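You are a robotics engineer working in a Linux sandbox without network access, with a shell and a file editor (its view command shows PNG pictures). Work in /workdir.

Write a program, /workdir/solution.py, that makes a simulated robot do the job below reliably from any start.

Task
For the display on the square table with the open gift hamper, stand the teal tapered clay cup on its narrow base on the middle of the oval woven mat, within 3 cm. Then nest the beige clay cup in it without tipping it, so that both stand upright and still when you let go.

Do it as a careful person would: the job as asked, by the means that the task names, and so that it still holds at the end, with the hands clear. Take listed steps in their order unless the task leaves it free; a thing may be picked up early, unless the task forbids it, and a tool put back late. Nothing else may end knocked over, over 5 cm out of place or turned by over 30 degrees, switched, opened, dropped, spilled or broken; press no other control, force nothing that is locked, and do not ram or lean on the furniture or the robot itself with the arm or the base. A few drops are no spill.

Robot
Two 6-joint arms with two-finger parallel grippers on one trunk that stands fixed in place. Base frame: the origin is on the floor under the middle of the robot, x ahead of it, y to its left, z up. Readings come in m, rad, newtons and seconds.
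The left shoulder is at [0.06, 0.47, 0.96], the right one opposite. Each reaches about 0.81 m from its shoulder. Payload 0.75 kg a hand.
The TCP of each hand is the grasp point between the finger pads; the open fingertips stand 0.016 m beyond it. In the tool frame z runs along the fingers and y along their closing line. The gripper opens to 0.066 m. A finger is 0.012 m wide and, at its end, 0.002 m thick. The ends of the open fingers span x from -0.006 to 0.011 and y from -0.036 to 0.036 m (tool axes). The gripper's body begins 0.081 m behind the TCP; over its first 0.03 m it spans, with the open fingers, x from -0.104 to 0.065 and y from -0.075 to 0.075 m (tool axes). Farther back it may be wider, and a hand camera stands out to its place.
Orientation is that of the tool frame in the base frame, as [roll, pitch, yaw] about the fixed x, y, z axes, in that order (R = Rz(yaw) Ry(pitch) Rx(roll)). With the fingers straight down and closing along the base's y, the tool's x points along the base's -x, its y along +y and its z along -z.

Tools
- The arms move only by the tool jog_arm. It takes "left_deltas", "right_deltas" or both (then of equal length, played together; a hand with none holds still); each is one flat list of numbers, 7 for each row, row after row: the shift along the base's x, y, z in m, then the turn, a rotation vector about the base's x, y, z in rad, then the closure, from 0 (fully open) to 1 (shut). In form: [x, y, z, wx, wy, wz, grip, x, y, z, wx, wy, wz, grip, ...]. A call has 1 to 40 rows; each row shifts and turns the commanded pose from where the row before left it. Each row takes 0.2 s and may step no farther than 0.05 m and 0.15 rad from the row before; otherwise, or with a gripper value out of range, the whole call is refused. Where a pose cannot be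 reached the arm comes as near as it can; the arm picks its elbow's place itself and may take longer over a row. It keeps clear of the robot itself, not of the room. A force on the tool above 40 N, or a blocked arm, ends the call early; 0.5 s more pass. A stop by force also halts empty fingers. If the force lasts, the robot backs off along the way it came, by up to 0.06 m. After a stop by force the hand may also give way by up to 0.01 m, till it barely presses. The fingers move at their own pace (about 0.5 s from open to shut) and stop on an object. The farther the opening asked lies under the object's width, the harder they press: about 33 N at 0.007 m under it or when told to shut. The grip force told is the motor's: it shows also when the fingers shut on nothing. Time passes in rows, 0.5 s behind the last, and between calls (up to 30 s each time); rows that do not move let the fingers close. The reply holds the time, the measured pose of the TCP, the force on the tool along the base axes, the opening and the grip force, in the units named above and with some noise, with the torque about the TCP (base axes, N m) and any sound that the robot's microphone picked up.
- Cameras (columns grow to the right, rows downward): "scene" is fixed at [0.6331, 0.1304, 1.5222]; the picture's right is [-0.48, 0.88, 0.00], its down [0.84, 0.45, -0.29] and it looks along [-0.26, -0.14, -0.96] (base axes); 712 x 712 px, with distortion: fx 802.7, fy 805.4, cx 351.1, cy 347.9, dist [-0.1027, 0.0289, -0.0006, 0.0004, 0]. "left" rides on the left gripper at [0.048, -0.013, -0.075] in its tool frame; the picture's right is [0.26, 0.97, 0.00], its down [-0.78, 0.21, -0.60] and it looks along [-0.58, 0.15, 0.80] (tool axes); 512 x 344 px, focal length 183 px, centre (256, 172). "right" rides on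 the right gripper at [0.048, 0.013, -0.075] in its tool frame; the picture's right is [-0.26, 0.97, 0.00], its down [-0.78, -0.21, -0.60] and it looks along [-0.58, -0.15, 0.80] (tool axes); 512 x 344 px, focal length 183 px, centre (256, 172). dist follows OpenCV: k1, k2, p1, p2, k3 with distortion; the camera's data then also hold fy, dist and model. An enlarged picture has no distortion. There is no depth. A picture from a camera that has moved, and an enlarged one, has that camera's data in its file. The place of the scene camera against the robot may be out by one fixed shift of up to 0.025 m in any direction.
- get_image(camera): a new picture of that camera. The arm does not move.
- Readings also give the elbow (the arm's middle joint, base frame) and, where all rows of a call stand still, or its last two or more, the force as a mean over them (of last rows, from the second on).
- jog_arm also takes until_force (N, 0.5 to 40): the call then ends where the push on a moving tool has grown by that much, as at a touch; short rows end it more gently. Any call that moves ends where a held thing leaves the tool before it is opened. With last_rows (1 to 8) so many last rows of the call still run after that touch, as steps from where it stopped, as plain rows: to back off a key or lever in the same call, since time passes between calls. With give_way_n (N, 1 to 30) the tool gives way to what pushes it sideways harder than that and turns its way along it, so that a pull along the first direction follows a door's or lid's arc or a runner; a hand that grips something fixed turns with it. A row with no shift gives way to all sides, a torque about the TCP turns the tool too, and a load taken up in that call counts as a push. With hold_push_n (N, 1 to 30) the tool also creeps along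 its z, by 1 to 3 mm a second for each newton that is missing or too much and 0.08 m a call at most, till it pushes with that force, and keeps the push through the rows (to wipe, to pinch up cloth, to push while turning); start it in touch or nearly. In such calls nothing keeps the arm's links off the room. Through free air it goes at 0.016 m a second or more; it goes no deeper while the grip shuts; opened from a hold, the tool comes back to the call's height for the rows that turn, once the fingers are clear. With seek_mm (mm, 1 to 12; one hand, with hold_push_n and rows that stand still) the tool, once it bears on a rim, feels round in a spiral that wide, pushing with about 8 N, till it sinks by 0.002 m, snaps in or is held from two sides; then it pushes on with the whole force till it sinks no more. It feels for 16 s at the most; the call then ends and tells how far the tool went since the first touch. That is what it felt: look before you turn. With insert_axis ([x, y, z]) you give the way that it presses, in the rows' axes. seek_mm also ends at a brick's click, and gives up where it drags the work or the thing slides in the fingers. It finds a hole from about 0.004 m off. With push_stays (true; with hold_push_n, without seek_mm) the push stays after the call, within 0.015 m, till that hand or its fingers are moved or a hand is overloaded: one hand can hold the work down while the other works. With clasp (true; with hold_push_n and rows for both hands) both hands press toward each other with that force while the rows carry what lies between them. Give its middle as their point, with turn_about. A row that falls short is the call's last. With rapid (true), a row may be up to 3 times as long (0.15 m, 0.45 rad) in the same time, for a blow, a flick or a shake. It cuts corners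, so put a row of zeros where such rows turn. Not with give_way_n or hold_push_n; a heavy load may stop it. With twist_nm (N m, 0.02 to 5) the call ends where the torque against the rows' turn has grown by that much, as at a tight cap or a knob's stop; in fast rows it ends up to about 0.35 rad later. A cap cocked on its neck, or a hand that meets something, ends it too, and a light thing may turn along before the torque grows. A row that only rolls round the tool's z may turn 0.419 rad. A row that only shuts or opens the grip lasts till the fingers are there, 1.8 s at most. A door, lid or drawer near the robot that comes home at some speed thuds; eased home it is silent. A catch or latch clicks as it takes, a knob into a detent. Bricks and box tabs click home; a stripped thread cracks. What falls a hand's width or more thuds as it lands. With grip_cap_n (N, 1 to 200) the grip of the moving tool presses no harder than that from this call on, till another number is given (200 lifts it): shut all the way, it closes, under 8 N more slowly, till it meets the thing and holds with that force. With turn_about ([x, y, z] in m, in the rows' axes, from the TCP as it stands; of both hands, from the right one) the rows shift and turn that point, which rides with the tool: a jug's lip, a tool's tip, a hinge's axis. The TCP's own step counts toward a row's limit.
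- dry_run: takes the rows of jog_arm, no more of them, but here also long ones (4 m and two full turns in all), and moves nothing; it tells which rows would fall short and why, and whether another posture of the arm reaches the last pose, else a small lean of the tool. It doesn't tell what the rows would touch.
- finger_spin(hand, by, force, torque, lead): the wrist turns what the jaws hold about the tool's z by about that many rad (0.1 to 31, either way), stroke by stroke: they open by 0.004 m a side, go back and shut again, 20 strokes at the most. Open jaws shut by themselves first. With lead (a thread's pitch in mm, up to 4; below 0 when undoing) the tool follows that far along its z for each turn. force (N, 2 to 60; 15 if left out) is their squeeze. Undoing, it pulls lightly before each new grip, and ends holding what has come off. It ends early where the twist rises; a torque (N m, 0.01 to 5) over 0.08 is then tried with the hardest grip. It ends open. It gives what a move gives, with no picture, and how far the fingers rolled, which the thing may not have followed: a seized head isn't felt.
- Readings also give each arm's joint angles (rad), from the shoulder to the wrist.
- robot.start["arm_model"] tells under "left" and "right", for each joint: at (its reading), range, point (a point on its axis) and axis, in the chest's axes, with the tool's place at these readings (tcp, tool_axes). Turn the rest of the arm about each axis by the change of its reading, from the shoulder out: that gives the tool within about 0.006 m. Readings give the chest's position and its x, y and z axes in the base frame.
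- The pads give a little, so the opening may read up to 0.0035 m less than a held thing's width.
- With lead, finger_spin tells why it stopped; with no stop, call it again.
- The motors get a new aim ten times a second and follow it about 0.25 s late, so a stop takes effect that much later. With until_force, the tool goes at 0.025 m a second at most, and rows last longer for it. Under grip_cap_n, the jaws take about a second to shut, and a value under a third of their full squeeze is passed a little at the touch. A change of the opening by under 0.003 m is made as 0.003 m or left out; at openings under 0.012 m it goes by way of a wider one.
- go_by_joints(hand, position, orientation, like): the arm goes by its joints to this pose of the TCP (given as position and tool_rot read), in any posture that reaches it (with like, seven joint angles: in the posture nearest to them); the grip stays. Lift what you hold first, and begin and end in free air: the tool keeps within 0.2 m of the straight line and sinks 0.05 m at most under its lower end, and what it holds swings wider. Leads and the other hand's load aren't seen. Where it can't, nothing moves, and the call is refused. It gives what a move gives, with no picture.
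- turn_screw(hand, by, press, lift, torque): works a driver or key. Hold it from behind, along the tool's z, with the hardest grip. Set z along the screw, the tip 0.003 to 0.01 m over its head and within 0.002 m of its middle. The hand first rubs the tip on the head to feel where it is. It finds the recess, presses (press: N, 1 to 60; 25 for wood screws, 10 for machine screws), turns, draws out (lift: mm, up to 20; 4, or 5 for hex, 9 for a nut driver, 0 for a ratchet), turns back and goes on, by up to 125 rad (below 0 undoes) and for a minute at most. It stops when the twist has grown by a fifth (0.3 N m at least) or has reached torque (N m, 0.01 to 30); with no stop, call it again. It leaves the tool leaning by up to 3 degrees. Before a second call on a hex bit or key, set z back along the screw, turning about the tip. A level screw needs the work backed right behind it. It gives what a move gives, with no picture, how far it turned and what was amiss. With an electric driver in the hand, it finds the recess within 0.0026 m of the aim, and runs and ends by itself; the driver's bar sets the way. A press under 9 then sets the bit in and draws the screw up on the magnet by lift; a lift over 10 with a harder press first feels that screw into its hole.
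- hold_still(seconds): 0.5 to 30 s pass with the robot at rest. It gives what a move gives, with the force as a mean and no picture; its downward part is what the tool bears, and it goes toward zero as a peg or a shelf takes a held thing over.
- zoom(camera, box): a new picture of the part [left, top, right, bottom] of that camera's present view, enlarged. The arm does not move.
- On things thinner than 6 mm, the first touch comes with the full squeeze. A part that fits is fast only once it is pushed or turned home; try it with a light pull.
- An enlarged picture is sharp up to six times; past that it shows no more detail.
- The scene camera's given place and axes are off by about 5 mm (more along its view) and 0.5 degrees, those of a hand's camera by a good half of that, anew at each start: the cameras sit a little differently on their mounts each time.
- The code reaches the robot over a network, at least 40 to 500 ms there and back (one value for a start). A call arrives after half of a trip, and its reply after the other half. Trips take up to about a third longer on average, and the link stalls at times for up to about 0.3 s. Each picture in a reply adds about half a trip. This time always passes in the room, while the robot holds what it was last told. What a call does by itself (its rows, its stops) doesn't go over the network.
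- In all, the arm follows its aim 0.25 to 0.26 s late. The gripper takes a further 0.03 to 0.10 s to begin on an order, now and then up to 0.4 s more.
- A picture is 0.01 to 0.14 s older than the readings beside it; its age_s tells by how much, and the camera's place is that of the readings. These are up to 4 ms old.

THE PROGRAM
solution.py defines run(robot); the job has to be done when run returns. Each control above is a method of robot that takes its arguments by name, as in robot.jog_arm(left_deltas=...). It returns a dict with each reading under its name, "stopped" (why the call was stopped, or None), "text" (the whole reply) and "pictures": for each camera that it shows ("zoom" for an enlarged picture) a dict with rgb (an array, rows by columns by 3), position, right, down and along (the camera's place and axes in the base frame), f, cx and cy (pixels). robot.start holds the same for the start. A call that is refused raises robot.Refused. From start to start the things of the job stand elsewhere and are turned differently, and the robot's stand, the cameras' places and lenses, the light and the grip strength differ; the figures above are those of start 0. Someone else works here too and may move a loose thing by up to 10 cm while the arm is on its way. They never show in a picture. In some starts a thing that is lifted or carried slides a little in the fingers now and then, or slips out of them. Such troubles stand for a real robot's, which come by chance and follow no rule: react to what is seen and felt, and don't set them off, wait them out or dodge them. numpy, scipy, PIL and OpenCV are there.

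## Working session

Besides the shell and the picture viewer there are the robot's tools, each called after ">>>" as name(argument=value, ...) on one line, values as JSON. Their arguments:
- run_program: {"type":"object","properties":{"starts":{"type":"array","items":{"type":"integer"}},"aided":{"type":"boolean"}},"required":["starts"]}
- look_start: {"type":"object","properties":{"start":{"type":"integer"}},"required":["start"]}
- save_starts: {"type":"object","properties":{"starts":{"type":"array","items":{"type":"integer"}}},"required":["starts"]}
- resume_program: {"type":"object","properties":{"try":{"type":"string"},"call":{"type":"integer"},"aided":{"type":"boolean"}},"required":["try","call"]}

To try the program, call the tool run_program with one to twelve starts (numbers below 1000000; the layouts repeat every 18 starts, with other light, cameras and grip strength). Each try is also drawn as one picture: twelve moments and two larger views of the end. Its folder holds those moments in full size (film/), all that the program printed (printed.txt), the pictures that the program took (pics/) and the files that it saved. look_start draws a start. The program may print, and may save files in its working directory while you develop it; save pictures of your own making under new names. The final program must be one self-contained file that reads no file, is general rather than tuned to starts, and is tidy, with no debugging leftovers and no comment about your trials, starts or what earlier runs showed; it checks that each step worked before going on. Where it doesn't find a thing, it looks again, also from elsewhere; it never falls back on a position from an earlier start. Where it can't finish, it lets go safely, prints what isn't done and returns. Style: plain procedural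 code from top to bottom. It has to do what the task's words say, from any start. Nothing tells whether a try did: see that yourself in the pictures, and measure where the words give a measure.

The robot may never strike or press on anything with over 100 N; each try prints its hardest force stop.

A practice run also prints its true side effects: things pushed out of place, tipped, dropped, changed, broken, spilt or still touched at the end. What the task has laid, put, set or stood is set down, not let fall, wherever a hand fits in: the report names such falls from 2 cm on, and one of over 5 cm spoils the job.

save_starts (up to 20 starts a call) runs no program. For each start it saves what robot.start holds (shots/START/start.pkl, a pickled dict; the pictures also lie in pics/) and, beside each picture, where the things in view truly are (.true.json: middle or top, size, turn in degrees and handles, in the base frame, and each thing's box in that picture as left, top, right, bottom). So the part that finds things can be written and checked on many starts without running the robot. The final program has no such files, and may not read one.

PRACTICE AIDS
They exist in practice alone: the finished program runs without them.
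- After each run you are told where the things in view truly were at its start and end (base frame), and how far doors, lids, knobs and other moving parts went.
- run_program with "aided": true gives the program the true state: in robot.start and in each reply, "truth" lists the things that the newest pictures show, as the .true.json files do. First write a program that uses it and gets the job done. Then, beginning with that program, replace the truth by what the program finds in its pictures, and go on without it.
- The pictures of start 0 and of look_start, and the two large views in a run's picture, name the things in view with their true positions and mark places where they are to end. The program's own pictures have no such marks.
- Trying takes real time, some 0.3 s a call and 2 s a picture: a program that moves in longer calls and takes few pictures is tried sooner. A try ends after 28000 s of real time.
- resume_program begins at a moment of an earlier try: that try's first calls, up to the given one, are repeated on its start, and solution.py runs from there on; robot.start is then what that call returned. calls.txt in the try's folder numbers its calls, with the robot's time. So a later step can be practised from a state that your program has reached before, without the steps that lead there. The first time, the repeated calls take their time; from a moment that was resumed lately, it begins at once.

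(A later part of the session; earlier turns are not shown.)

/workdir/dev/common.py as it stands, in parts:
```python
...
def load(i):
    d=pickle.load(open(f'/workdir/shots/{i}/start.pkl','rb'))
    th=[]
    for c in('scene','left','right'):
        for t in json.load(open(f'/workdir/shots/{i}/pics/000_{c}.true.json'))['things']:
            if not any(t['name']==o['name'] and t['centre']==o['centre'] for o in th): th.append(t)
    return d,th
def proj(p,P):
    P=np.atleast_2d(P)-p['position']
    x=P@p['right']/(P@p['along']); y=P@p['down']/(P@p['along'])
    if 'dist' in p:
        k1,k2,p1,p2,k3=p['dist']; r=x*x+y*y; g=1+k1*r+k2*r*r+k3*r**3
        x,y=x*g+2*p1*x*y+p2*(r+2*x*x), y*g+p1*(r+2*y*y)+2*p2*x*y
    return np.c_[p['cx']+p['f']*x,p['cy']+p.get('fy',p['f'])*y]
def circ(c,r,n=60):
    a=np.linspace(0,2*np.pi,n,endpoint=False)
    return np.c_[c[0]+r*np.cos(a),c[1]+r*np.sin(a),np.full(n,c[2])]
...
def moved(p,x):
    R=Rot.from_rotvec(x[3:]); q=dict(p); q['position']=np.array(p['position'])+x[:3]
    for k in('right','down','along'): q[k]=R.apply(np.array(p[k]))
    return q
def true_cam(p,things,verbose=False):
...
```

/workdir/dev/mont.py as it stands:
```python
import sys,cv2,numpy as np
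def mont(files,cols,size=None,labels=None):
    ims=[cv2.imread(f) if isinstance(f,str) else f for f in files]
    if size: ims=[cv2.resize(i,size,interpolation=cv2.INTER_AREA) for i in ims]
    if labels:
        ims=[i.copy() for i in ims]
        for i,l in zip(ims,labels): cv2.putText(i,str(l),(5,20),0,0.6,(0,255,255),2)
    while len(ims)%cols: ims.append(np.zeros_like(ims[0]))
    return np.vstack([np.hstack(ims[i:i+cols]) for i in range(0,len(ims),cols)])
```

View /workdir/view/a.png

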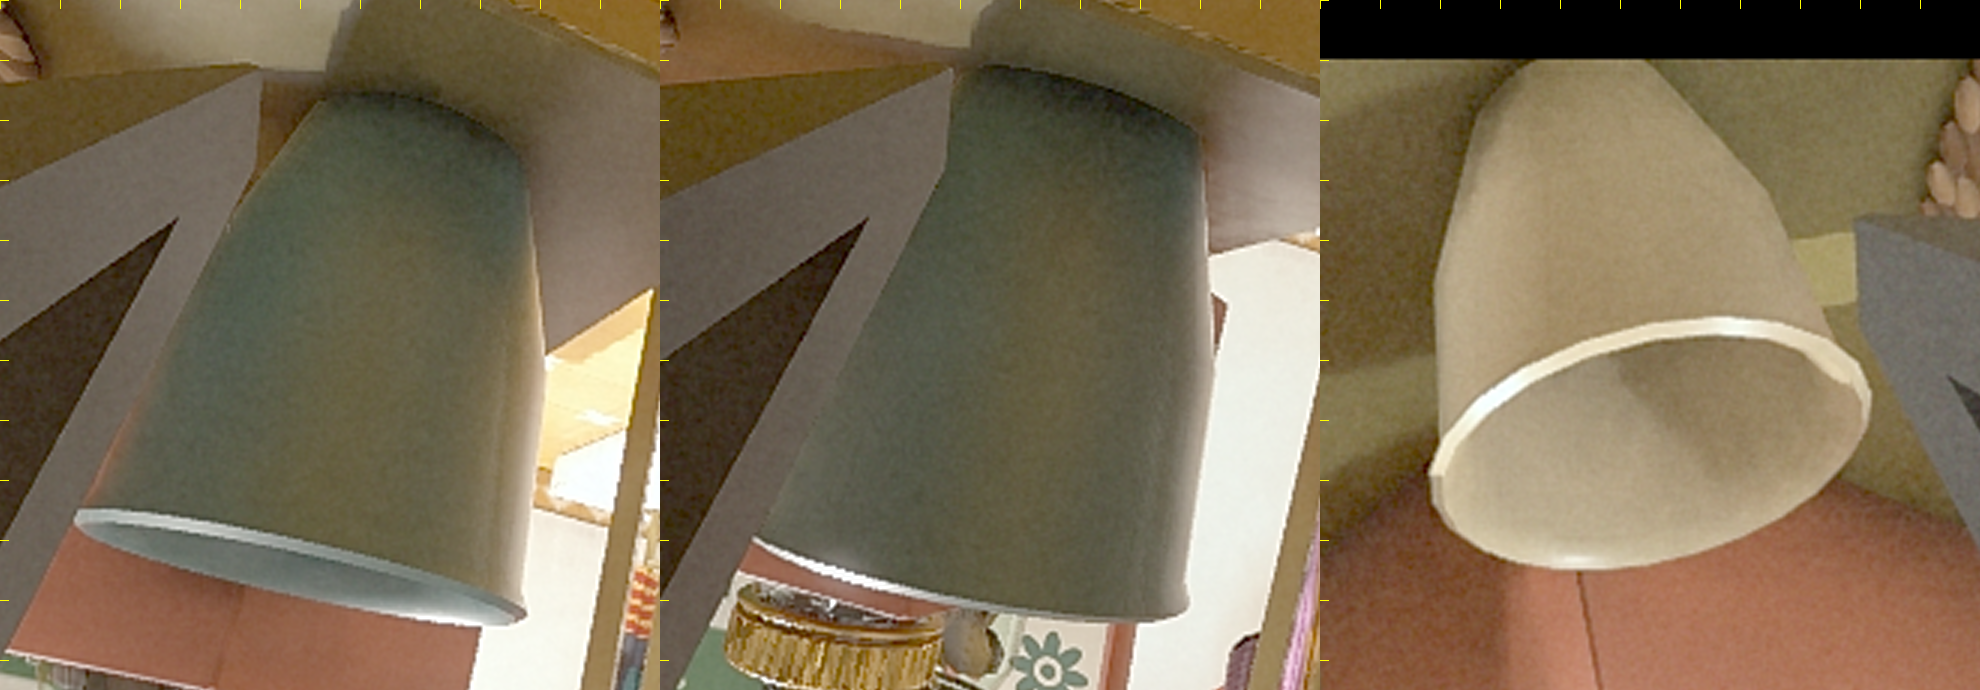

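```bash
cd /workdir; python3 - <<'E'
import sys; sys.path.insert(0,'dev')
from common import *
np.set_printoptions(suppress=True,linewidth=200)
P='runs/002_start0/pics/'
def cam(n):
    p=json.load(open(P+n+'.json')); return {k:np.array(v) for k,v in p.items()}
views=[('021_zoom',(60,40),0,(0.587,0.177),-135,[(520,155),(528,220),(538,300),(545,375),(538,450),(530,520),(522,595),(526,615),(325,100),(290,145),(240,212),(140,398),(110,455),(85,503),(75,518),(370,92),(430,102),(480,122),(150,558),(300,598),(480,624)]),
('025_zoom',(50,40),660,(0.587,0.177),-135,[(1199,135),(1205,220),(1213,365),(1203,450),(1186,580),(1188,606),(1000,65),(1100,88),(1160,113),(1100,621),(1000,614),(850,582),(753,542)]),
('037_zoom',(200,-20),1320,(0.487,-0.17),137,[(1477,115),(1455,200),(1435,285),(1438,380),(1430,478),(1455,535),(1590,570),(1740,535),(1840,465),(1871,400),(1825,315),(1765,190),(1700,120),(1645,62),(1535,62)])]
a=np.linspace(0,2*np.pi,96,endpoint=False)
def outline(p,c,yaw,prof):
    im=[]
    R=Rot.from_euler('z',yaw,degrees=True)
    rings=[proj(p,R.apply(np.c_[r*1.026*np.cos(a),r*.974*np.sin(a),np.full(96,h)])+[c[0],c[1],.62]) for r,h in prof]
    return [cv2.convexHull(np.vstack(rings[k:k+2]).astype(np.float32)) for k in range(len(rings)-1)]
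def res(x):
    prof=[(x[0],0),(x[1],x[2]),(x[3],x[4]),(0.038,0.081)]
    o=[]
    for k,(n,b,ox,c,yaw,pts) in enumerate(views):
        e=x[5+6*k:11+6*k]; p=moved(cam(n),e); H=outline(p,c,yaw,prof)
        for u in pts:
            q=((u[0]-ox)/3+b[0],u[1]/3+b[1]); o.append(max(cv2.pointPolygonTest(h,q,True) for h in H))
        o+=list(e[:3]/0.02)+list(e[3:]/0.1)
    o.append((x[4]-0.077)*1000)
    return np.array(o)
x0=np.r_[0.021,0.033,0.04,0.0365,0.077,np.zeros(18)]+1e-3
s=least_squares(res,x0,jac=lambda x:np.array([(res(x+d)-res(x-d))/2e-4 for d in np.eye(23)*1e-4]).T,x_scale=0.01)
print(s.x[:5].round(4)); print(s.fun.round(1))
for k in range(3): e=s.x[5+6*k:11+6*k]; print((e[:3]*1000).round(1),np.degrees(e[3:]).round(2))
E
```

```text
[0.021  0.032  0.0396 0.035  0.0772]
[-0.7  1.5  0.4  0.2  0.4  0.2 -0.2  1.2 -0.1  1.1  0.6  1.2 -0.5 -0.9  1.4 -0.6 -0.8 -1.1 -0.1 -1.1  0.7  0.2 -0.1  0.  -0.4 -0.1  0.7  0.1 -0.1 -0.3 -0.7  0.1  0.8 -0.5 -0.1  0.8  0.2 -0.2  0.
 -0.3  0.4  0.4 -0.5 -0.5 -0.7  0.4 -0.  -0.1 -0.5 -0.1  1.   0.5 -1.1 -1.1  0.4  1.7 -0.2 -0.7 -0.2 -0.4 -0.   0.2  0.   0.2 -0.   0.1 -0.8  0.2]
[ 4.  -1.1  0.7] [-2.06 -0.72  4.13]
[ 7.4  8.4 -9.1] [-2.97 -3.88  2.53]
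[4.5 0.2 3.4] [-0.14  0.33 -4.75]
```

```bash
cd /workdir; python3 - <<'E'
import sys; sys.path.insert(0,'dev')
from common import *
np.set_printoptions(suppress=True,linewidth=200,precision=3)
def ray(p,u):
    K=np.array([[p['f'],0,p['cx']],[0,p.get('fy',p['f']),p['cy']],[0,0,1]])
    x,y=cv2.undistortPoints(np.array([[u]],float),K,p['dist'])[0,0]
    return p['right']*x+p['down']*y+p['along']
def tc(i):
    d,_=load(i); p=d['pictures']['scene']; x,e,n=true_cam(p,json.load(open(f'shots/{i}/pics/000_scene.true.json'))['things']); return moved(p,x)
k=712/600
pts={3:[(455,863-600),(262,1200-600)],6:[(297,460),(520,247),(425,600)],13:[(745-600,600),(1200-600,290)],15:[(0,905-600),(410,1200-600)],12:[(470,0),(497,600)],7:[(895-600,0),(1120-600,370)],16:[(900-600,650-600),(1050-600,700-600)],11:[(1300-1200,650-600),(1800-1200,707-600)]}
for i,L in pts.items():
    p=tc(i)
    for u in L:
        r=ray(p,np.array(u)*k); print(i,p['position'],[(p['position']+r*(z-p['position'][2])/r[2])[:2] for z in(0.78,0.80,0.83,0.86)])
# stand feet
for i,L in {13:[(697-600,258),(745-600,232)],4:[(712-600,878-600),(680-600,930-600),(620-600,905-600)],6:[(83,437),(55,533),(0,400)]}.items():
    p=tc(i); d,th=load(i); m=[t for t in th if t['name']=='oval woven mat'][0]; a=np.radians(m['yaw']+180); u_=np.array([np.cos(a),np.sin(a)]); v_=np.array([u_[1],-u_[0]])
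    for u in L:
        r=ray(p,np.array(u)*k); q=(p['position']+r*(0-p['position'][2])/r[2])[:2]-m['centre'][:2]; print('stand',i,q@u_,q@v_)
E
```

```text
3 [ 0.115 -0.13   1.595] [array([ 0.173, -0.633]), array([ 0.172, -0.621]), array([ 0.169, -0.602]), array([ 0.167, -0.584])]
3 [ 0.115 -0.13   1.595] [array([ 0.168, -0.163]), array([ 0.167, -0.162]), array([ 0.165, -0.161]), array([ 0.163, -0.16 ])]
6 [0.137 0.628 1.58 ] [array([0.172, 0.602]), array([0.171, 0.603]), array([0.17 , 0.604]), array([0.169, 0.605])]
6 [0.137 0.628 1.58 ] [array([0.184, 0.247]), array([0.183, 0.256]), array([0.181, 0.271]), array([0.179, 0.285])]
6 [0.137 0.628 1.58 ] [array([-0.023,  0.596]), array([-0.019,  0.597]), array([-0.013,  0.598]), array([-0.007,  0.599])]
13 [0.186 0.179 1.522] [array([0.163, 0.424]), array([0.164, 0.417]), array([0.165, 0.407]), array([0.166, 0.398])]
13 [0.186 0.179 1.522] [array([ 0.157, -0.364]), array([ 0.158, -0.35 ]), array([ 0.159, -0.328]), array([ 0.16 , -0.306])]
15 [ 0.17  -0.115  1.522] [array([0.172, 0.423]), array([0.172, 0.408]), array([0.172, 0.386]), array([0.172, 0.365])]
15 [ 0.17  -0.115  1.522] [array([ 0.158, -0.288]), array([ 0.159, -0.283]), array([ 0.159, -0.276]), array([ 0.16 , -0.269])]
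12 [0.403 0.067 1.564] [array([ 0.176, -0.33 ]), array([ 0.182, -0.32 ]), array([ 0.19 , -0.304]), array([ 0.199, -0.289])]
12 [0.403 0.067 1.564] [array([0.178, 0.384]), array([0.184, 0.376]), array([0.193, 0.364]), array([0.201, 0.352])]
7 [0.47  0.239 1.528] [array([ 0.14 , -0.347]), array([ 0.149, -0.331]), array([ 0.162, -0.308]), array([ 0.175, -0.284])]
7 [0.47  0.239 1.528] [array([0.177, 0.292]), array([0.185, 0.291]), array([0.197, 0.289]), array([0.209, 0.287])]
16 [0.604 0.057 1.564] [array([ 0.148, -0.087]), array([ 0.16 , -0.083]), array([ 0.177, -0.077]), array([ 0.195, -0.072])]
16 [0.604 0.057 1.564] [array([0.154, 0.115]), array([0.165, 0.113]), array([0.183, 0.111]), array([0.2  , 0.109])]
11 [0.52  0.038 1.575] [array([ 0.175, -0.235]), array([ 0.183, -0.228]), array([ 0.196, -0.218]), array([ 0.209, -0.207])]
11 [0.52  0.038 1.575] [array([0.18 , 0.372]), array([0.188, 0.364]), array([0.201, 0.351]), array([0.214, 0.339])]
stand 13 0.6699660078459307 0.25171551819558086
stand 13 0.5451958827026309 0.37127795660109386
stand 4 0.5336031914588548 0.2740060046307113
stand 4 0.6312523086208239 0.12669716136372491
stand 4 0.8161718662237094 0.21786017097020266
stand 6 0.40954361915179593 0.22596367618435156
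stand 6 0.5766240236592254 0.10474051427579668
stand 6 0.5041263881983417 0.4112428537943872
```

```bash
cd /workdir; python3 - <<'E'
import sys; sys.path.insert(0,'dev')
from common import *
P='runs/002_start0/pics/'
def cam(n):
    p=json.load(open(P+n+'.json')); return {k:np.array(v) for k,v in p.items()}
L=pickle.load(open('runs/002_start0/log.pkl','rb'))
last=None; out=[]; sc=[]
def finger(w,s):
    return np.array([[x,s*(w/2+y),z] for z,xs,ys in((0.017,(-0.006,0.011),(-0.001,0.004)),(-0.03,(-0.012,0.016),(-0.001,0.027)),(-0.06,(-0.016,0.018),(-0.001,0.035))) for x in xs for y in ys])
for tag,r in L:
    if tag=='go': last=r
    if tag in('left','right'):
        p=r['pictures'][tag]; R=Rot.from_euler('xyz',last[tag+'_tool_rot']); t=np.array(last[tag+'_position']); w=last[tag+'_grip_width']
        im=(255*(p['rgb'][...,::-1]/255)**0.5).astype(np.uint8).copy(); im=cv2.resize(im,None,fx=1.8,fy=1.8)
        for s in(-1,1):
            u=proj(p,R.apply(finger(w,s))+t)*1.8; cv2.polylines(im,[cv2.convexHull(u.astype(np.int32))],True,(0,0,255))
            for q in u: cv2.circle(im,(int(q[0]),int(q[1])),3,(0,255,0))
        out.append(im); print(tag,w)
    if tag=='scene':
        d,th=load(0); x,e,n=true_cam(d['pictures']['scene'],json.load(open('shots/0/pics/000_scene.true.json'))['things']); p=moved(r['pictures']['scene'],x)
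        im=(255*(p['rgb'][...,::-1]/255)**0.6).astype(np.uint8).copy()
        for h in('left','right'):
            R=Rot.from_euler('xyz',last[h+'_tool_rot']); t=np.array(last[h+'_position'])
            for xs,ys,zs in(((-.03,.022),(-.075,.075),(-.1,-.07)),((-.108,-.055),(-.023,.023),(-.13,-.085)),((.04,.065),(-.025,.025),(-.092,-.068)),((-.03,.03),(-.03,.03),(-.22,-.1))):
                B=np.array([[x,y,z] for x in xs for y in ys for z in zs]); u=proj(p,R.apply(B)+t)
                cv2.polylines(im,[cv2.convexHull(u.astype(np.int32))],True,(0,0,255))
        sc.append(im)
cv2.imwrite('view/a.png',mont([out[0],out[3],out[6],out[4]],2))
cv2.imwrite('view/b.png',mont([sc[0],sc[1],sc[2],sc[4]],2))
E
```

```text
left 0.066
left 0.066
left 0.066
left 0.0
left 0.066
left 0.066
right 0.066
right 0.066
right 0.066
```

View /workdir/view/a.png

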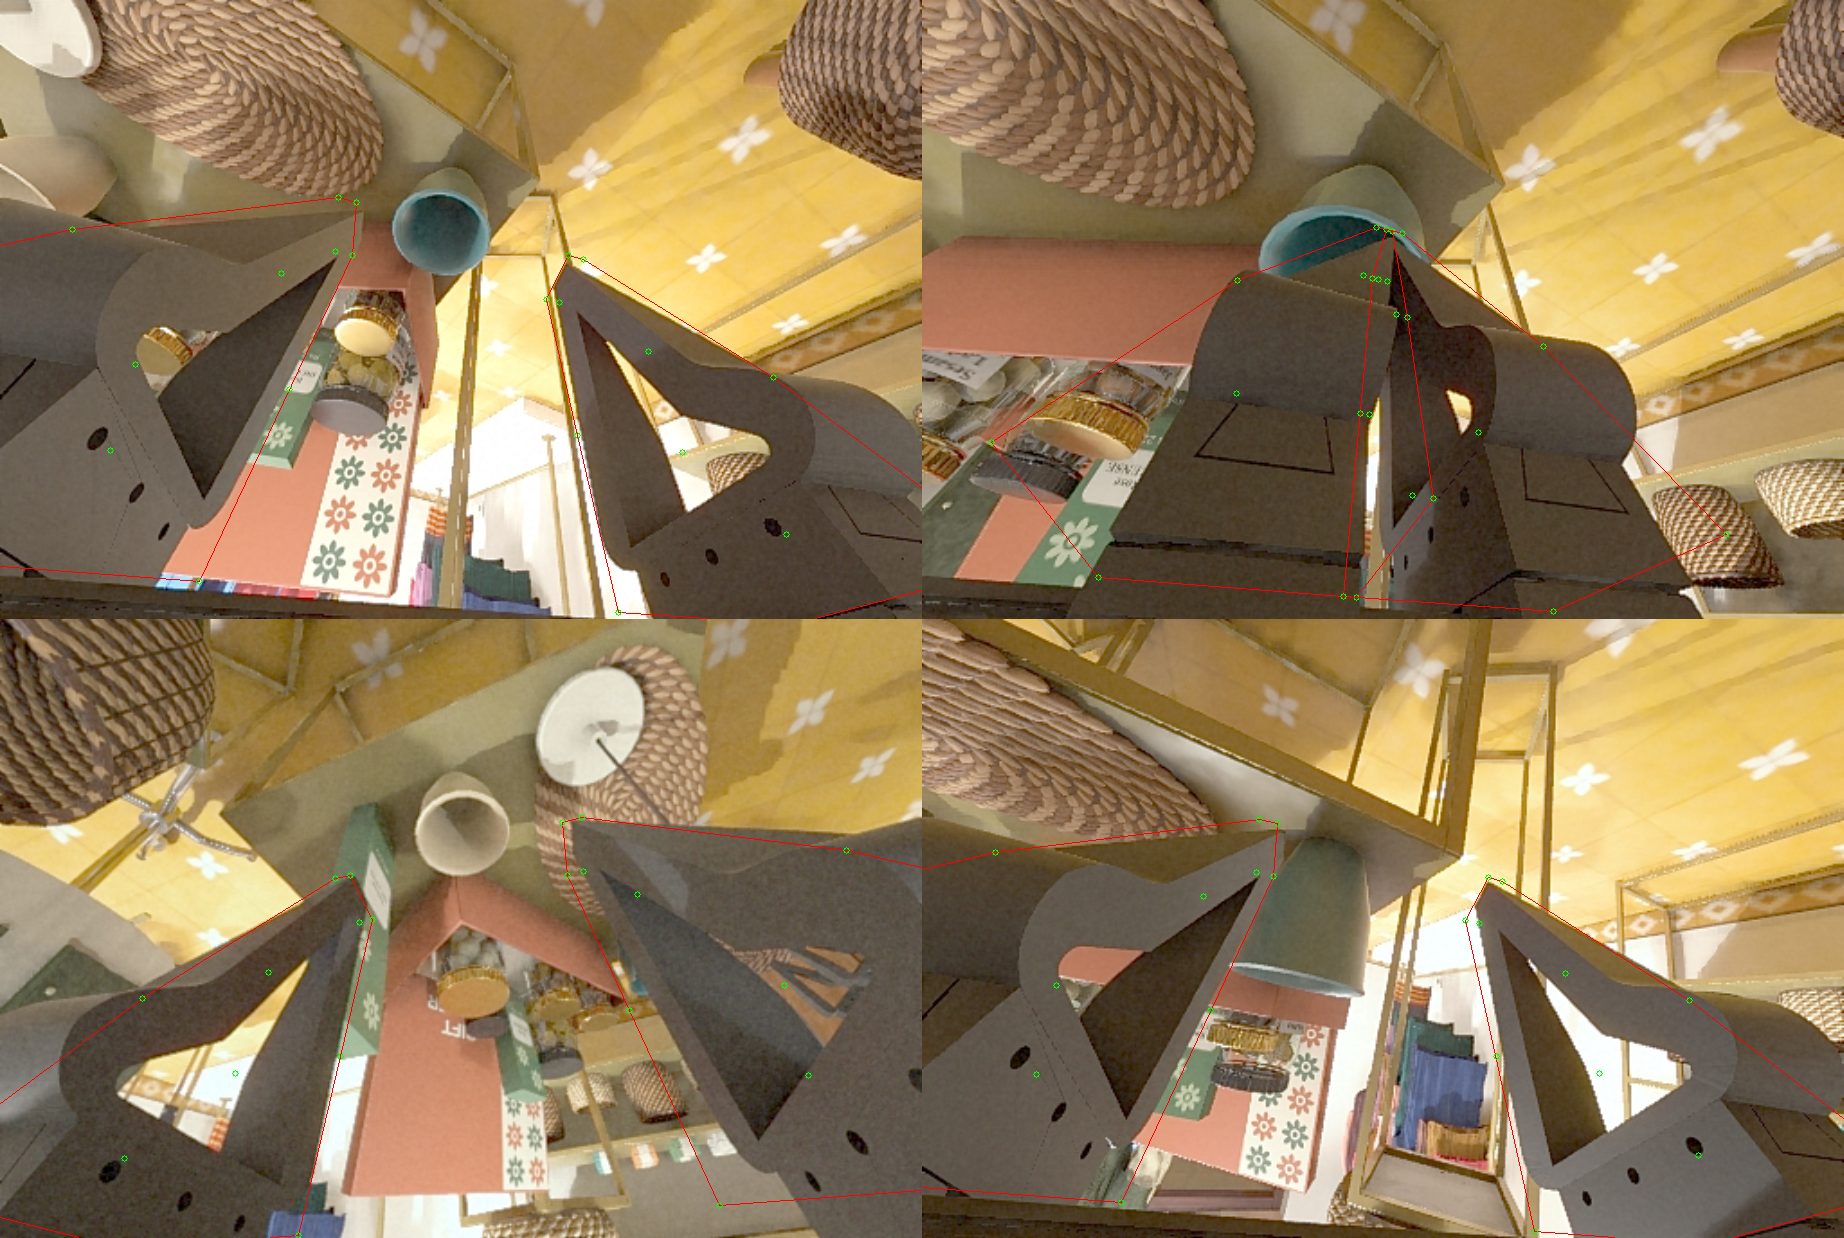

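View /workdir/view/b.png

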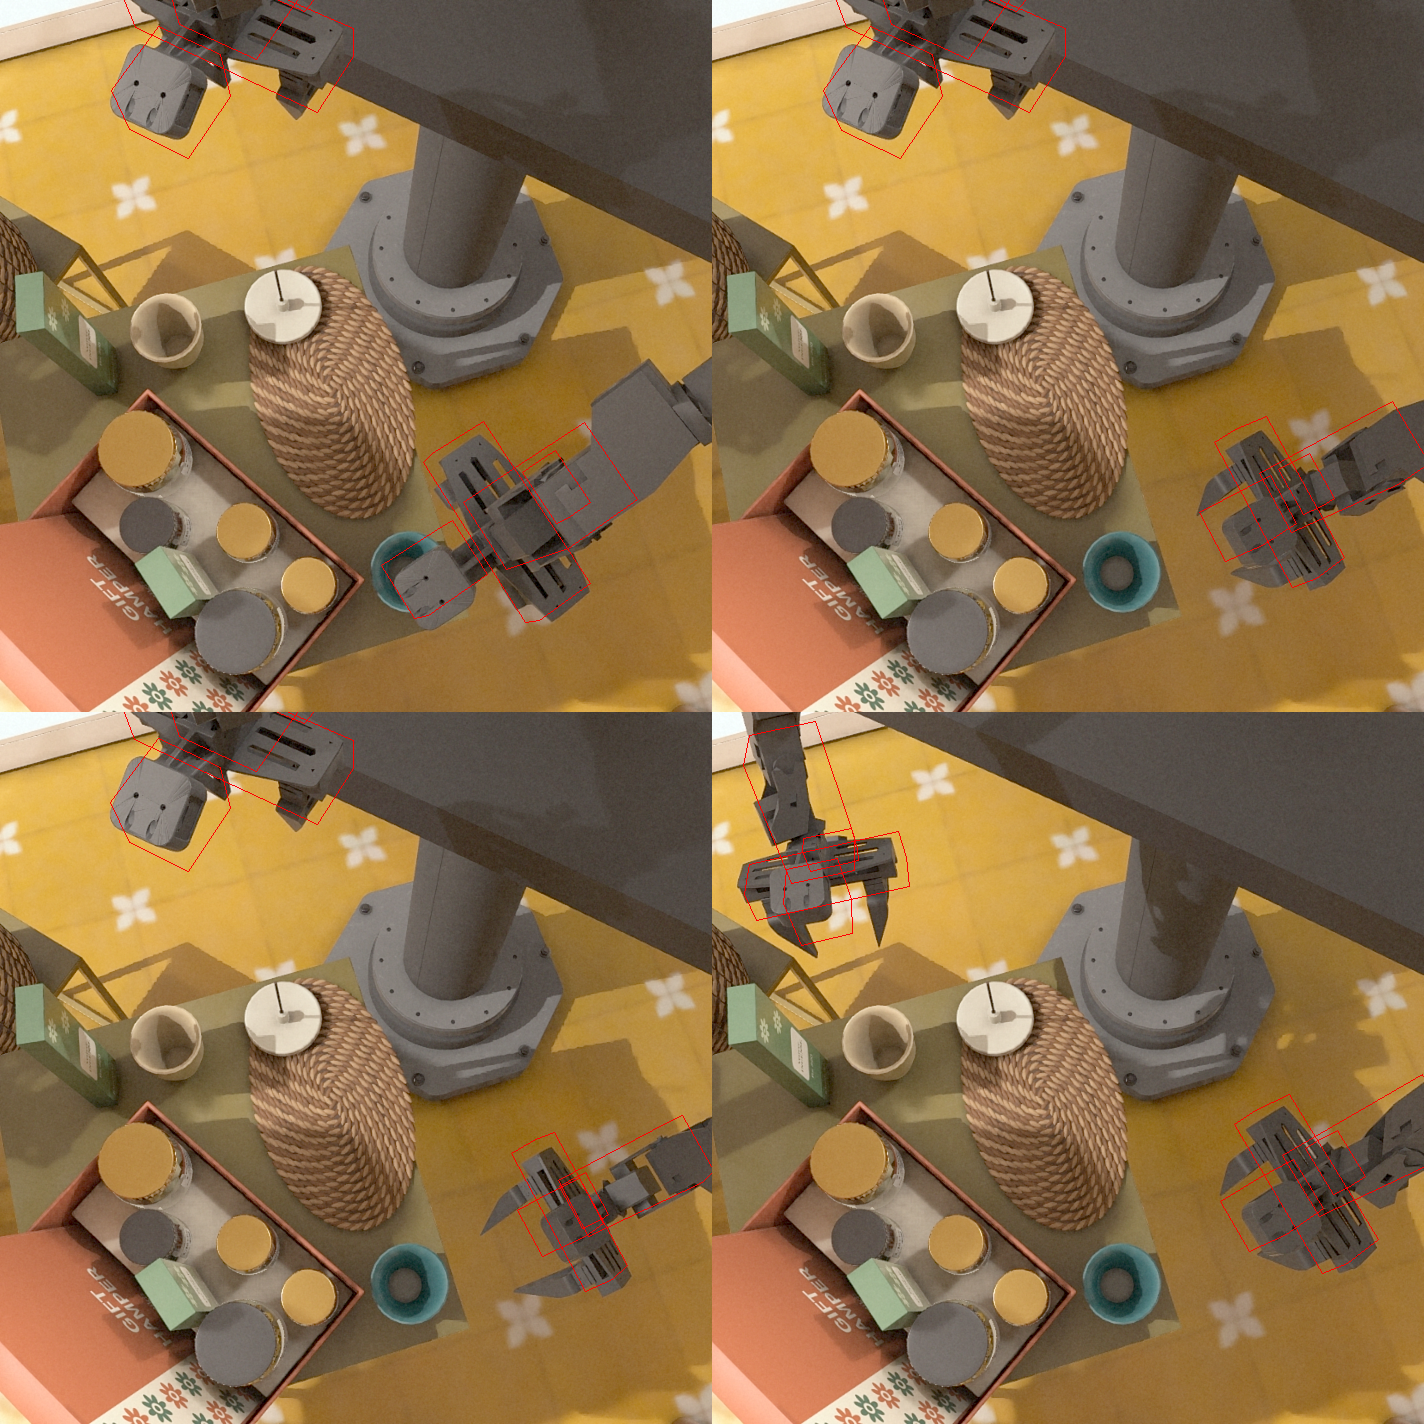

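>>> save_starts(starts=[18,19,20,21,22,23,24,25,26,27,28,29,30,31,32,33,34,35,39,42])

```text
shots/18: start.pkl, pics/000_scene.true.json, pics/000_right.true.json, pics/000_left.true.json
shots/19: start.pkl, pics/000_scene.true.json, pics/000_right.true.json, pics/000_left.true.json
shots/20: start.pkl, pics/000_scene.true.json, pics/000_right.true.json, pics/000_left.true.json
shots/21: start.pkl, pics/000_scene.true.json, pics/000_right.true.json, pics/000_left.true.json
shots/22: start.pkl, pics/000_scene.true.json, pics/000_right.true.json, pics/000_left.true.json
shots/23: start.pkl, pics/000_scene.true.json, pics/000_right.true.json, pics/000_left.true.json
shots/24: start.pkl, pics/000_scene.true.json, pics/000_right.true.json, pics/000_left.true.json
shots/25: start.pkl, pics/000_scene.true.json, pics/000_right.true.json, pics/000_left.true.json
shots/26: start.pkl, pics/000_scene.true.json, pics/000_right.true.json, pics/000_left.true.json
shots/27: start.pkl, pics/000_scene.true.json, pics/000_right.true.json, pics/000_left.true.json
shots/28: start.pkl, pics/000_scene.true.json, pics/000_right.true.json, pics/000_left.true.json
shots/29: start.pkl, pics/000_scene.true.json, pics/000_right.true.json, pics/000_left.true.json
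shots/30: start.pkl, pics/000_scene.true.json, pics/000_right.true.json, pics/000_left.true.json
shots/31: start.pkl, pics/000_scene.true.json, pics/000_right.true.json, pics/000_left.true.json
shots/32: start.pkl, pics/000_scene.true.json, pics/000_right.true.json, pics/000_left.true.json
shots/33: start.pkl, pics/000_scene.true.json, pics/000_right.true.json, pics/000_left.true.json
shots/34: start.pkl, pics/000_scene.true.json, pics/000_right.true.json, pics/000_left.true.json
shots/35: start.pkl, pics/000_scene.true.json, pics/000_right.true.json, pics/000_left.true.json
shots/39: start.pkl, pics/000_scene.true.json, pics/000_right.true.json, pics/000_left.true.json
shots/42: start.pkl, pics/000_scene.true.json, pics/000_right.true.json, pics/000_left.true.json
```

>>> save_starts(starts=[36,37,38,40,41,43,44,45,46,47,48,49,50,51,52,53,57,60,75,78])

```text
shots/36: start.pkl, pics/000_scene.true.json, pics/000_right.true.json, pics/000_left.true.json
shots/37: start.pkl, pics/000_scene.true.json, pics/000_right.true.json, pics/000_left.true.json
shots/38: start.pkl, pics/000_scene.true.json, pics/000_right.true.json, pics/000_left.true.json
shots/40: start.pkl, pics/000_scene.true.json, pics/000_right.true.json, pics/000_left.true.json
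shots/41: start.pkl, pics/000_scene.true.json, pics/000_right.true.json, pics/000_left.true.json
shots/43: start.pkl, pics/000_scene.true.json, pics/000_right.true.json, pics/000_left.true.json
shots/44: start.pkl, pics/000_scene.true.json, pics/000_right.true.json, pics/000_left.true.json
shots/45: start.pkl, pics/000_scene.true.json, pics/000_right.true.json, pics/000_left.true.json
shots/46: start.pkl, pics/000_scene.true.json, pics/000_right.true.json, pics/000_left.true.json
shots/47: start.pkl, pics/000_scene.true.json, pics/000_right.true.json, pics/000_left.true.json
shots/48: start.pkl, pics/000_scene.true.json, pics/000_right.true.json, pics/000_left.true.json
shots/49: start.pkl, pics/000_scene.true.json, pics/000_right.true.json, pics/000_left.true.json
shots/50: start.pkl, pics/000_scene.true.json, pics/000_right.true.json, pics/000_left.true.json
shots/51: start.pkl, pics/000_scene.true.json, pics/000_right.true.json, pics/000_left.true.json
shots/52: start.pkl, pics/000_scene.true.json, pics/000_right.true.json, pics/000_left.true.json
shots/53: start.pkl, pics/000_scene.true.json, pics/000_right.true.json, pics/000_left.true.json
shots/57: start.pkl, pics/000_scene.true.json, pics/000_right.true.json, pics/000_left.true.json
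shots/60: start.pkl, pics/000_scene.true.json, pics/000_right.true.json, pics/000_left.true.json
shots/75: start.pkl, pics/000_scene.true.json, pics/000_right.true.json, pics/000_left.true.json
shots/78: start.pkl, pics/000_scene.true.json, pics/000_right.true.json, pics/000_left.true.json
```

```bash
cd /workdir; cat >> dev/common.py <<'E'
import os
STARTS=sorted(int(x) for x in os.listdir('/workdir/shots'))
def scene_true(i):
    f=f'/workdir/shots/{i}/cam.pkl'; d,th=load(i)
    if not os.path.exists(f):
        x,e,n=true_cam(d['pictures']['scene'],json.load(open(f'/workdir/shots/{i}/pics/000_scene.true.json'))['things']); pickle.dump(x,open(f,'wb'))
    return d,th,moved(d['pictures']['scene'],pickle.load(open(f,'rb')))
def named(th):
    m=[t for t in th if t['name']=='oval woven mat'][0]; a=np.radians(m['yaw']+180); u=np.array([np.cos(a),np.sin(a),0]); v=np.array([u[1],-u[0],0]); c=np.array(m['centre'])*[1,1,0]
    cups=sorted([t for t in th if t['name']=='clay cup'],key=lambda t:-(np.array(t['centre'])-c)@u)
    W=lambda a,b,z:c+a*u+b*v+[0,0,z]
    return dict(teal=cups[0],beige=cups[1],mat=m,W=W,yaw=m['yaw'])
E
python3 - <<'E'
import sys; sys.path.insert(0,'dev')
from common import *
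np.set_printoptions(suppress=True,linewidth=200,precision=2)
S={}; pts={}
for i in STARTS:
    d,th,p=scene_true(i); N=named(th); W=N['W']; im=cv2.GaussianBlur(p['rgb'].astype(np.float32),(0,0),1)+4
    top=lambda t:np.array(t['centre'])+[0,0,.041]
    R={'teal':circ(top(N['teal']),.028),'beige':circ(top(N['beige']),.028),'beigerim':circ(top(N['beige']),.0365),'holder':circ(W(-.106,.027,.636),.03),'mat':circ(W(.03,0,.626),.05),'table':circ(W(-.02,.13,.62),.02),
       'gold':circ(W(.041,.201,.769),.02),'grey':circ(W(.114,.207,.766),.015),'green':circ(W(-.093,.247,.855),.008),'greenside':circ(W(-.093,.247,.78),.008),'red':circ(W(.13,.31,.80),.02)}
    for k,P in R.items():
        u=proj(p,P).round().astype(int); u=u[(u.min(1)>=0)&(u.max(1)<712)]
        if len(u)<10: continue
        c=im[u[:,1],u[:,0]]; f=np.c_[np.log(c[:,0]/c[:,1]),np.log(c[:,1]/c[:,2]),c.mean(1)]
        S.setdefault(k,[]).append(np.median(f,0)); pts.setdefault(k,[]).append(f)
for k,v in S.items(): print(k,len(v),[np.percentile(v,q,axis=0) for q in(2,10,50,90,98)])
im=np.full((900,1000,3),255,np.uint8)
col=dict(teal=(160,130,0),beige=(255,0,255),beigerim=(200,0,120),holder=(150,150,150),mat=(0,80,160),table=(0,130,130),gold=(0,190,255),grey=(0,0,0),green=(0,200,0),greenside=(0,110,0),red=(0,0,255))
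for x in np.arange(-1.2,1.3,.2): cv2.line(im,(int(500+400*x),0),(int(500+400*x),900),(220,220,220)); cv2.putText(im,'%.1f'%x,(int(490+400*x),890),0,.5,(0,0,0))
for y in np.arange(-.4,1.7,.2): cv2.line(im,(0,int(700-400*y)),(1000,int(700-400*y)),(220,220,220)); cv2.putText(im,'%.1f'%y,(0,int(700-400*y)),0,.5,(0,0,0))
for j,(k,v) in enumerate(pts.items()):
    for f in np.vstack(v)[::3]: cv2.circle(im,(int(500+400*f[0]),int(700-400*f[1])),1,col[k],-1)
    cv2.putText(im,k,(60,30+22*j),0,.6,col[k],2)
cv2.imwrite('view/a.png',im)
for i in(0,18,36,3,21,39): d,th=load(i); print(i,named(th)['teal']['centre'],named(th)['beige']['centre'],d['pictures']['scene']['position'],d['left_position'])
E
```

```text
teal 58 [array([-0.79, -0.07, 22.95], dtype=float32), array([-0.74, -0.06, 30.13], dtype=float32), array([-0.67,  0.01, 41.53], dtype=float32), array([-0.58,  0.06, 56.11], dtype=float32), array([-0.07,  0.09, 68.13], dtype=float32)]
beige 58 [array([ 0.19,  0.34, 49.18], dtype=float32), array([ 0.2 ,  0.37, 62.31], dtype=float32), array([ 0.24,  0.42, 82.25], dtype=float32), array([  0.28,   0.47, 105.11], dtype=float32), array([  0.3 ,   0.49, 136.4 ], dtype=float32)]
beigerim 58 [array([ 0.12,  0.24, 97.23], dtype=float32), array([  0.13,   0.27, 108.55], dtype=float32), array([  0.17,   0.32, 139.73], dtype=float32), array([  0.21,   0.36, 171.03], dtype=float32), array([  0.22,   0.37, 201.36], dtype=float32)]
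holder 58 [array([-0.08,  0.04, 52.41], dtype=float32), array([ -0.01,   0.06, 132.39], dtype=float32), array([  0.03,   0.14, 201.58], dtype=float32), array([  0.09,   0.18, 236.32], dtype=float32), array([  0.1 ,   0.19, 246.14], dtype=float32)]
mat 58 [array([ 0.09,  0.09, 44.31], dtype=float32), array([ 0.33,  0.36, 52.86], dtype=float32), array([ 0.38,  0.42, 89.85], dtype=float32), array([  0.46,   0.52, 107.  ], dtype=float32), array([  0.48,   0.56, 120.54], dtype=float32)]
table 58 [array([ 0.11,  0.13, 43.25], dtype=float32), array([ 0.14,  0.47, 53.28], dtype=float32), array([ 0.2 ,  0.62, 64.6 ], dtype=float32), array([ 0.25,  0.66, 88.56], dtype=float32), array([ 0.27,  0.73, 96.35], dtype=float32)]
gold 58 [array([-0.09,  0.  , 70.85], dtype=float32), array([ 0.12,  0.48, 82.44], dtype=float32), array([  0.37,   0.92, 105.99], dtype=float32), array([  0.46,   1.04, 182.92], dtype=float32), array([  0.47,   1.09, 249.96], dtype=float32)]
grey 58 [array([-0.01, -0.02, 29.12], dtype=float32), array([ 0.03,  0.01, 38.91], dtype=float32), array([ 0.1 ,  0.08, 57.98], dtype=float32), array([ 0.19,  0.16, 92.15], dtype=float32), array([  0.27,   0.18, 144.9 ], dtype=float32)]
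green 58 [array([-0.27,  0.08, 47.31], dtype=float32), array([-0.24,  0.28, 90.92], dtype=float32), array([ -0.21,   0.33, 108.29], dtype=float32), array([ -0.17,   0.37, 132.05], dtype=float32), array([  0.08,   0.37, 155.06], dtype=float32)]
greenside 58 [array([-0.24,  0.28, 36.53], dtype=float32), array([-0.23,  0.34, 51.52], dtype=float32), array([-0.05,  0.47, 73.02], dtype=float32), array([  0.05,   0.58, 106.05], dtype=float32), array([  0.07,   0.64, 133.05], dtype=float32)]
red 51 [array([ 0.71,  0.45, 76.01], dtype=float32), array([ 0.75,  0.49, 83.36], dtype=float32), array([ 0.8 ,  0.54, 96.82], dtype=float32), array([  0.83,   0.56, 121.03], dtype=float32), array([  0.84,   0.57, 132.12], dtype=float32)]
0 [0.587, 0.177, 0.661] [0.487, -0.17, 0.661] [0.63 0.13 1.52] [0.425, 0.2264, 0.9199]
18 [0.587, 0.177, 0.661] [0.487, -0.17, 0.661] [0.47 0.13 1.55] [0.4294, 0.237, 0.9878]
36 [0.587, 0.177, 0.661] [0.486, -0.17, 0.661] [0.72 0.32 1.82] [0.3793, 0.1753, 0.9897]
3 [0.54, -0.492, 0.661] [0.203, -0.674, 0.661] [ 0.1  -0.13  1.6 ] [0.2891, -0.008, 0.9406]
21 [0.54, -0.492, 0.661] [0.203, -0.674, 0.661] [ 0.31 -0.48  1.64] [0.2868, -0.0354, 0.8867]
39 [0.54, -0.492, 0.661] [0.203, -0.674, 0.661] [ 0.53 -0.36  1.62] [0.2857, -0.0415, 0.8866]
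```

View /workdir/view/a.png

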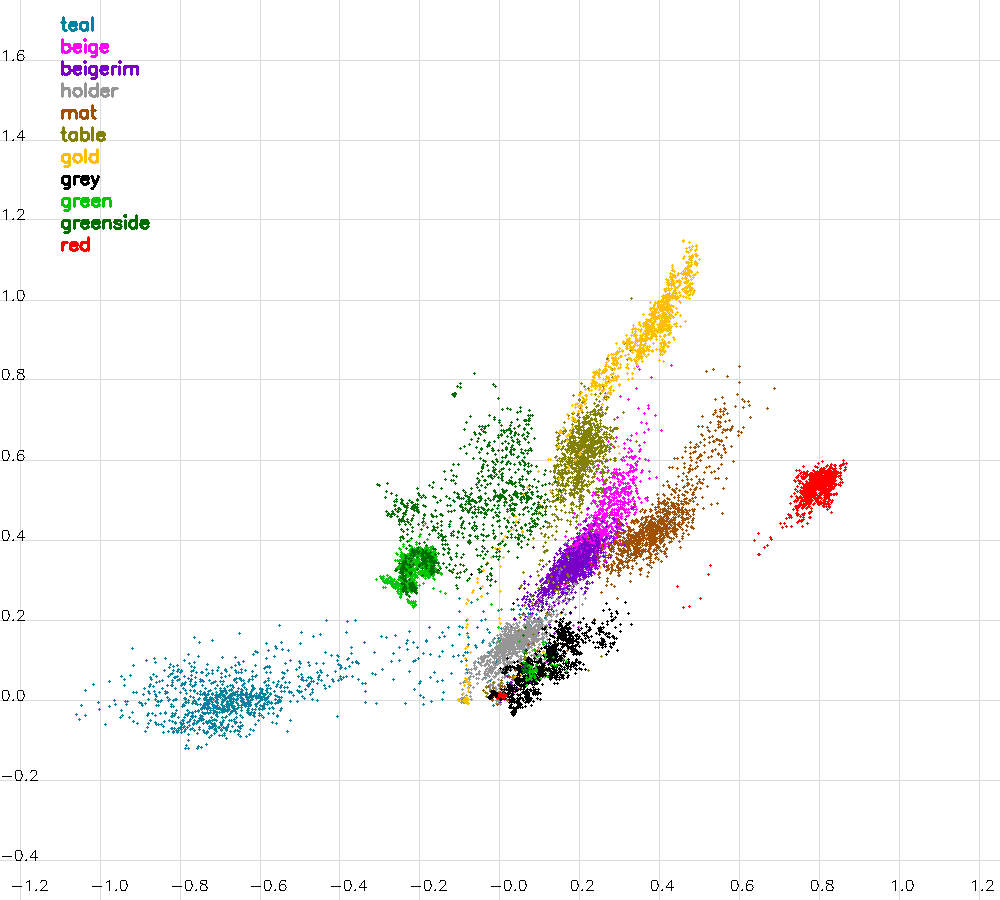

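```bash
cd /workdir; python3 - <<'E'
import sys; sys.path.insert(0,'dev')
from common import *
L=[21,39,57,75,24,42,60,78,36,37,38,40,41,43,44,45,46,47,48,49]
cv2.imwrite('view/a.png',mont([f'shots/{i}/pics/000_scene.png' for i in L],5,(380,380),L))
np.set_printoptions(suppress=True,linewidth=200,precision=2)
A=np.array([np.r_[load(i)[0]['pictures']['scene']['position'],load(i)[0]['pictures']['scene']['f'],load(i)[0]['pictures']['scene']['along'][2]] for i in STARTS]); print(A.min(0),A.max(0))
print(set(load(i)[0]['pictures']['scene']['rgb'].shape for i in STARTS), set(load(i)[0]['pictures']['scene'].get('model') for i in STARTS))
print(np.array([load(i)[0]['left_position'][2] for i in STARTS]).min(),np.array([load(i)[0]['right_position'][2] for i in STARTS]).min())
E
```

```text
[  0.09  -0.54   1.51 589.6   -1.  ] [  0.94   0.63   2.27 866.6   -0.86]
{(712, 712, 3)} {'radial'}
0.8866 0.8871
```

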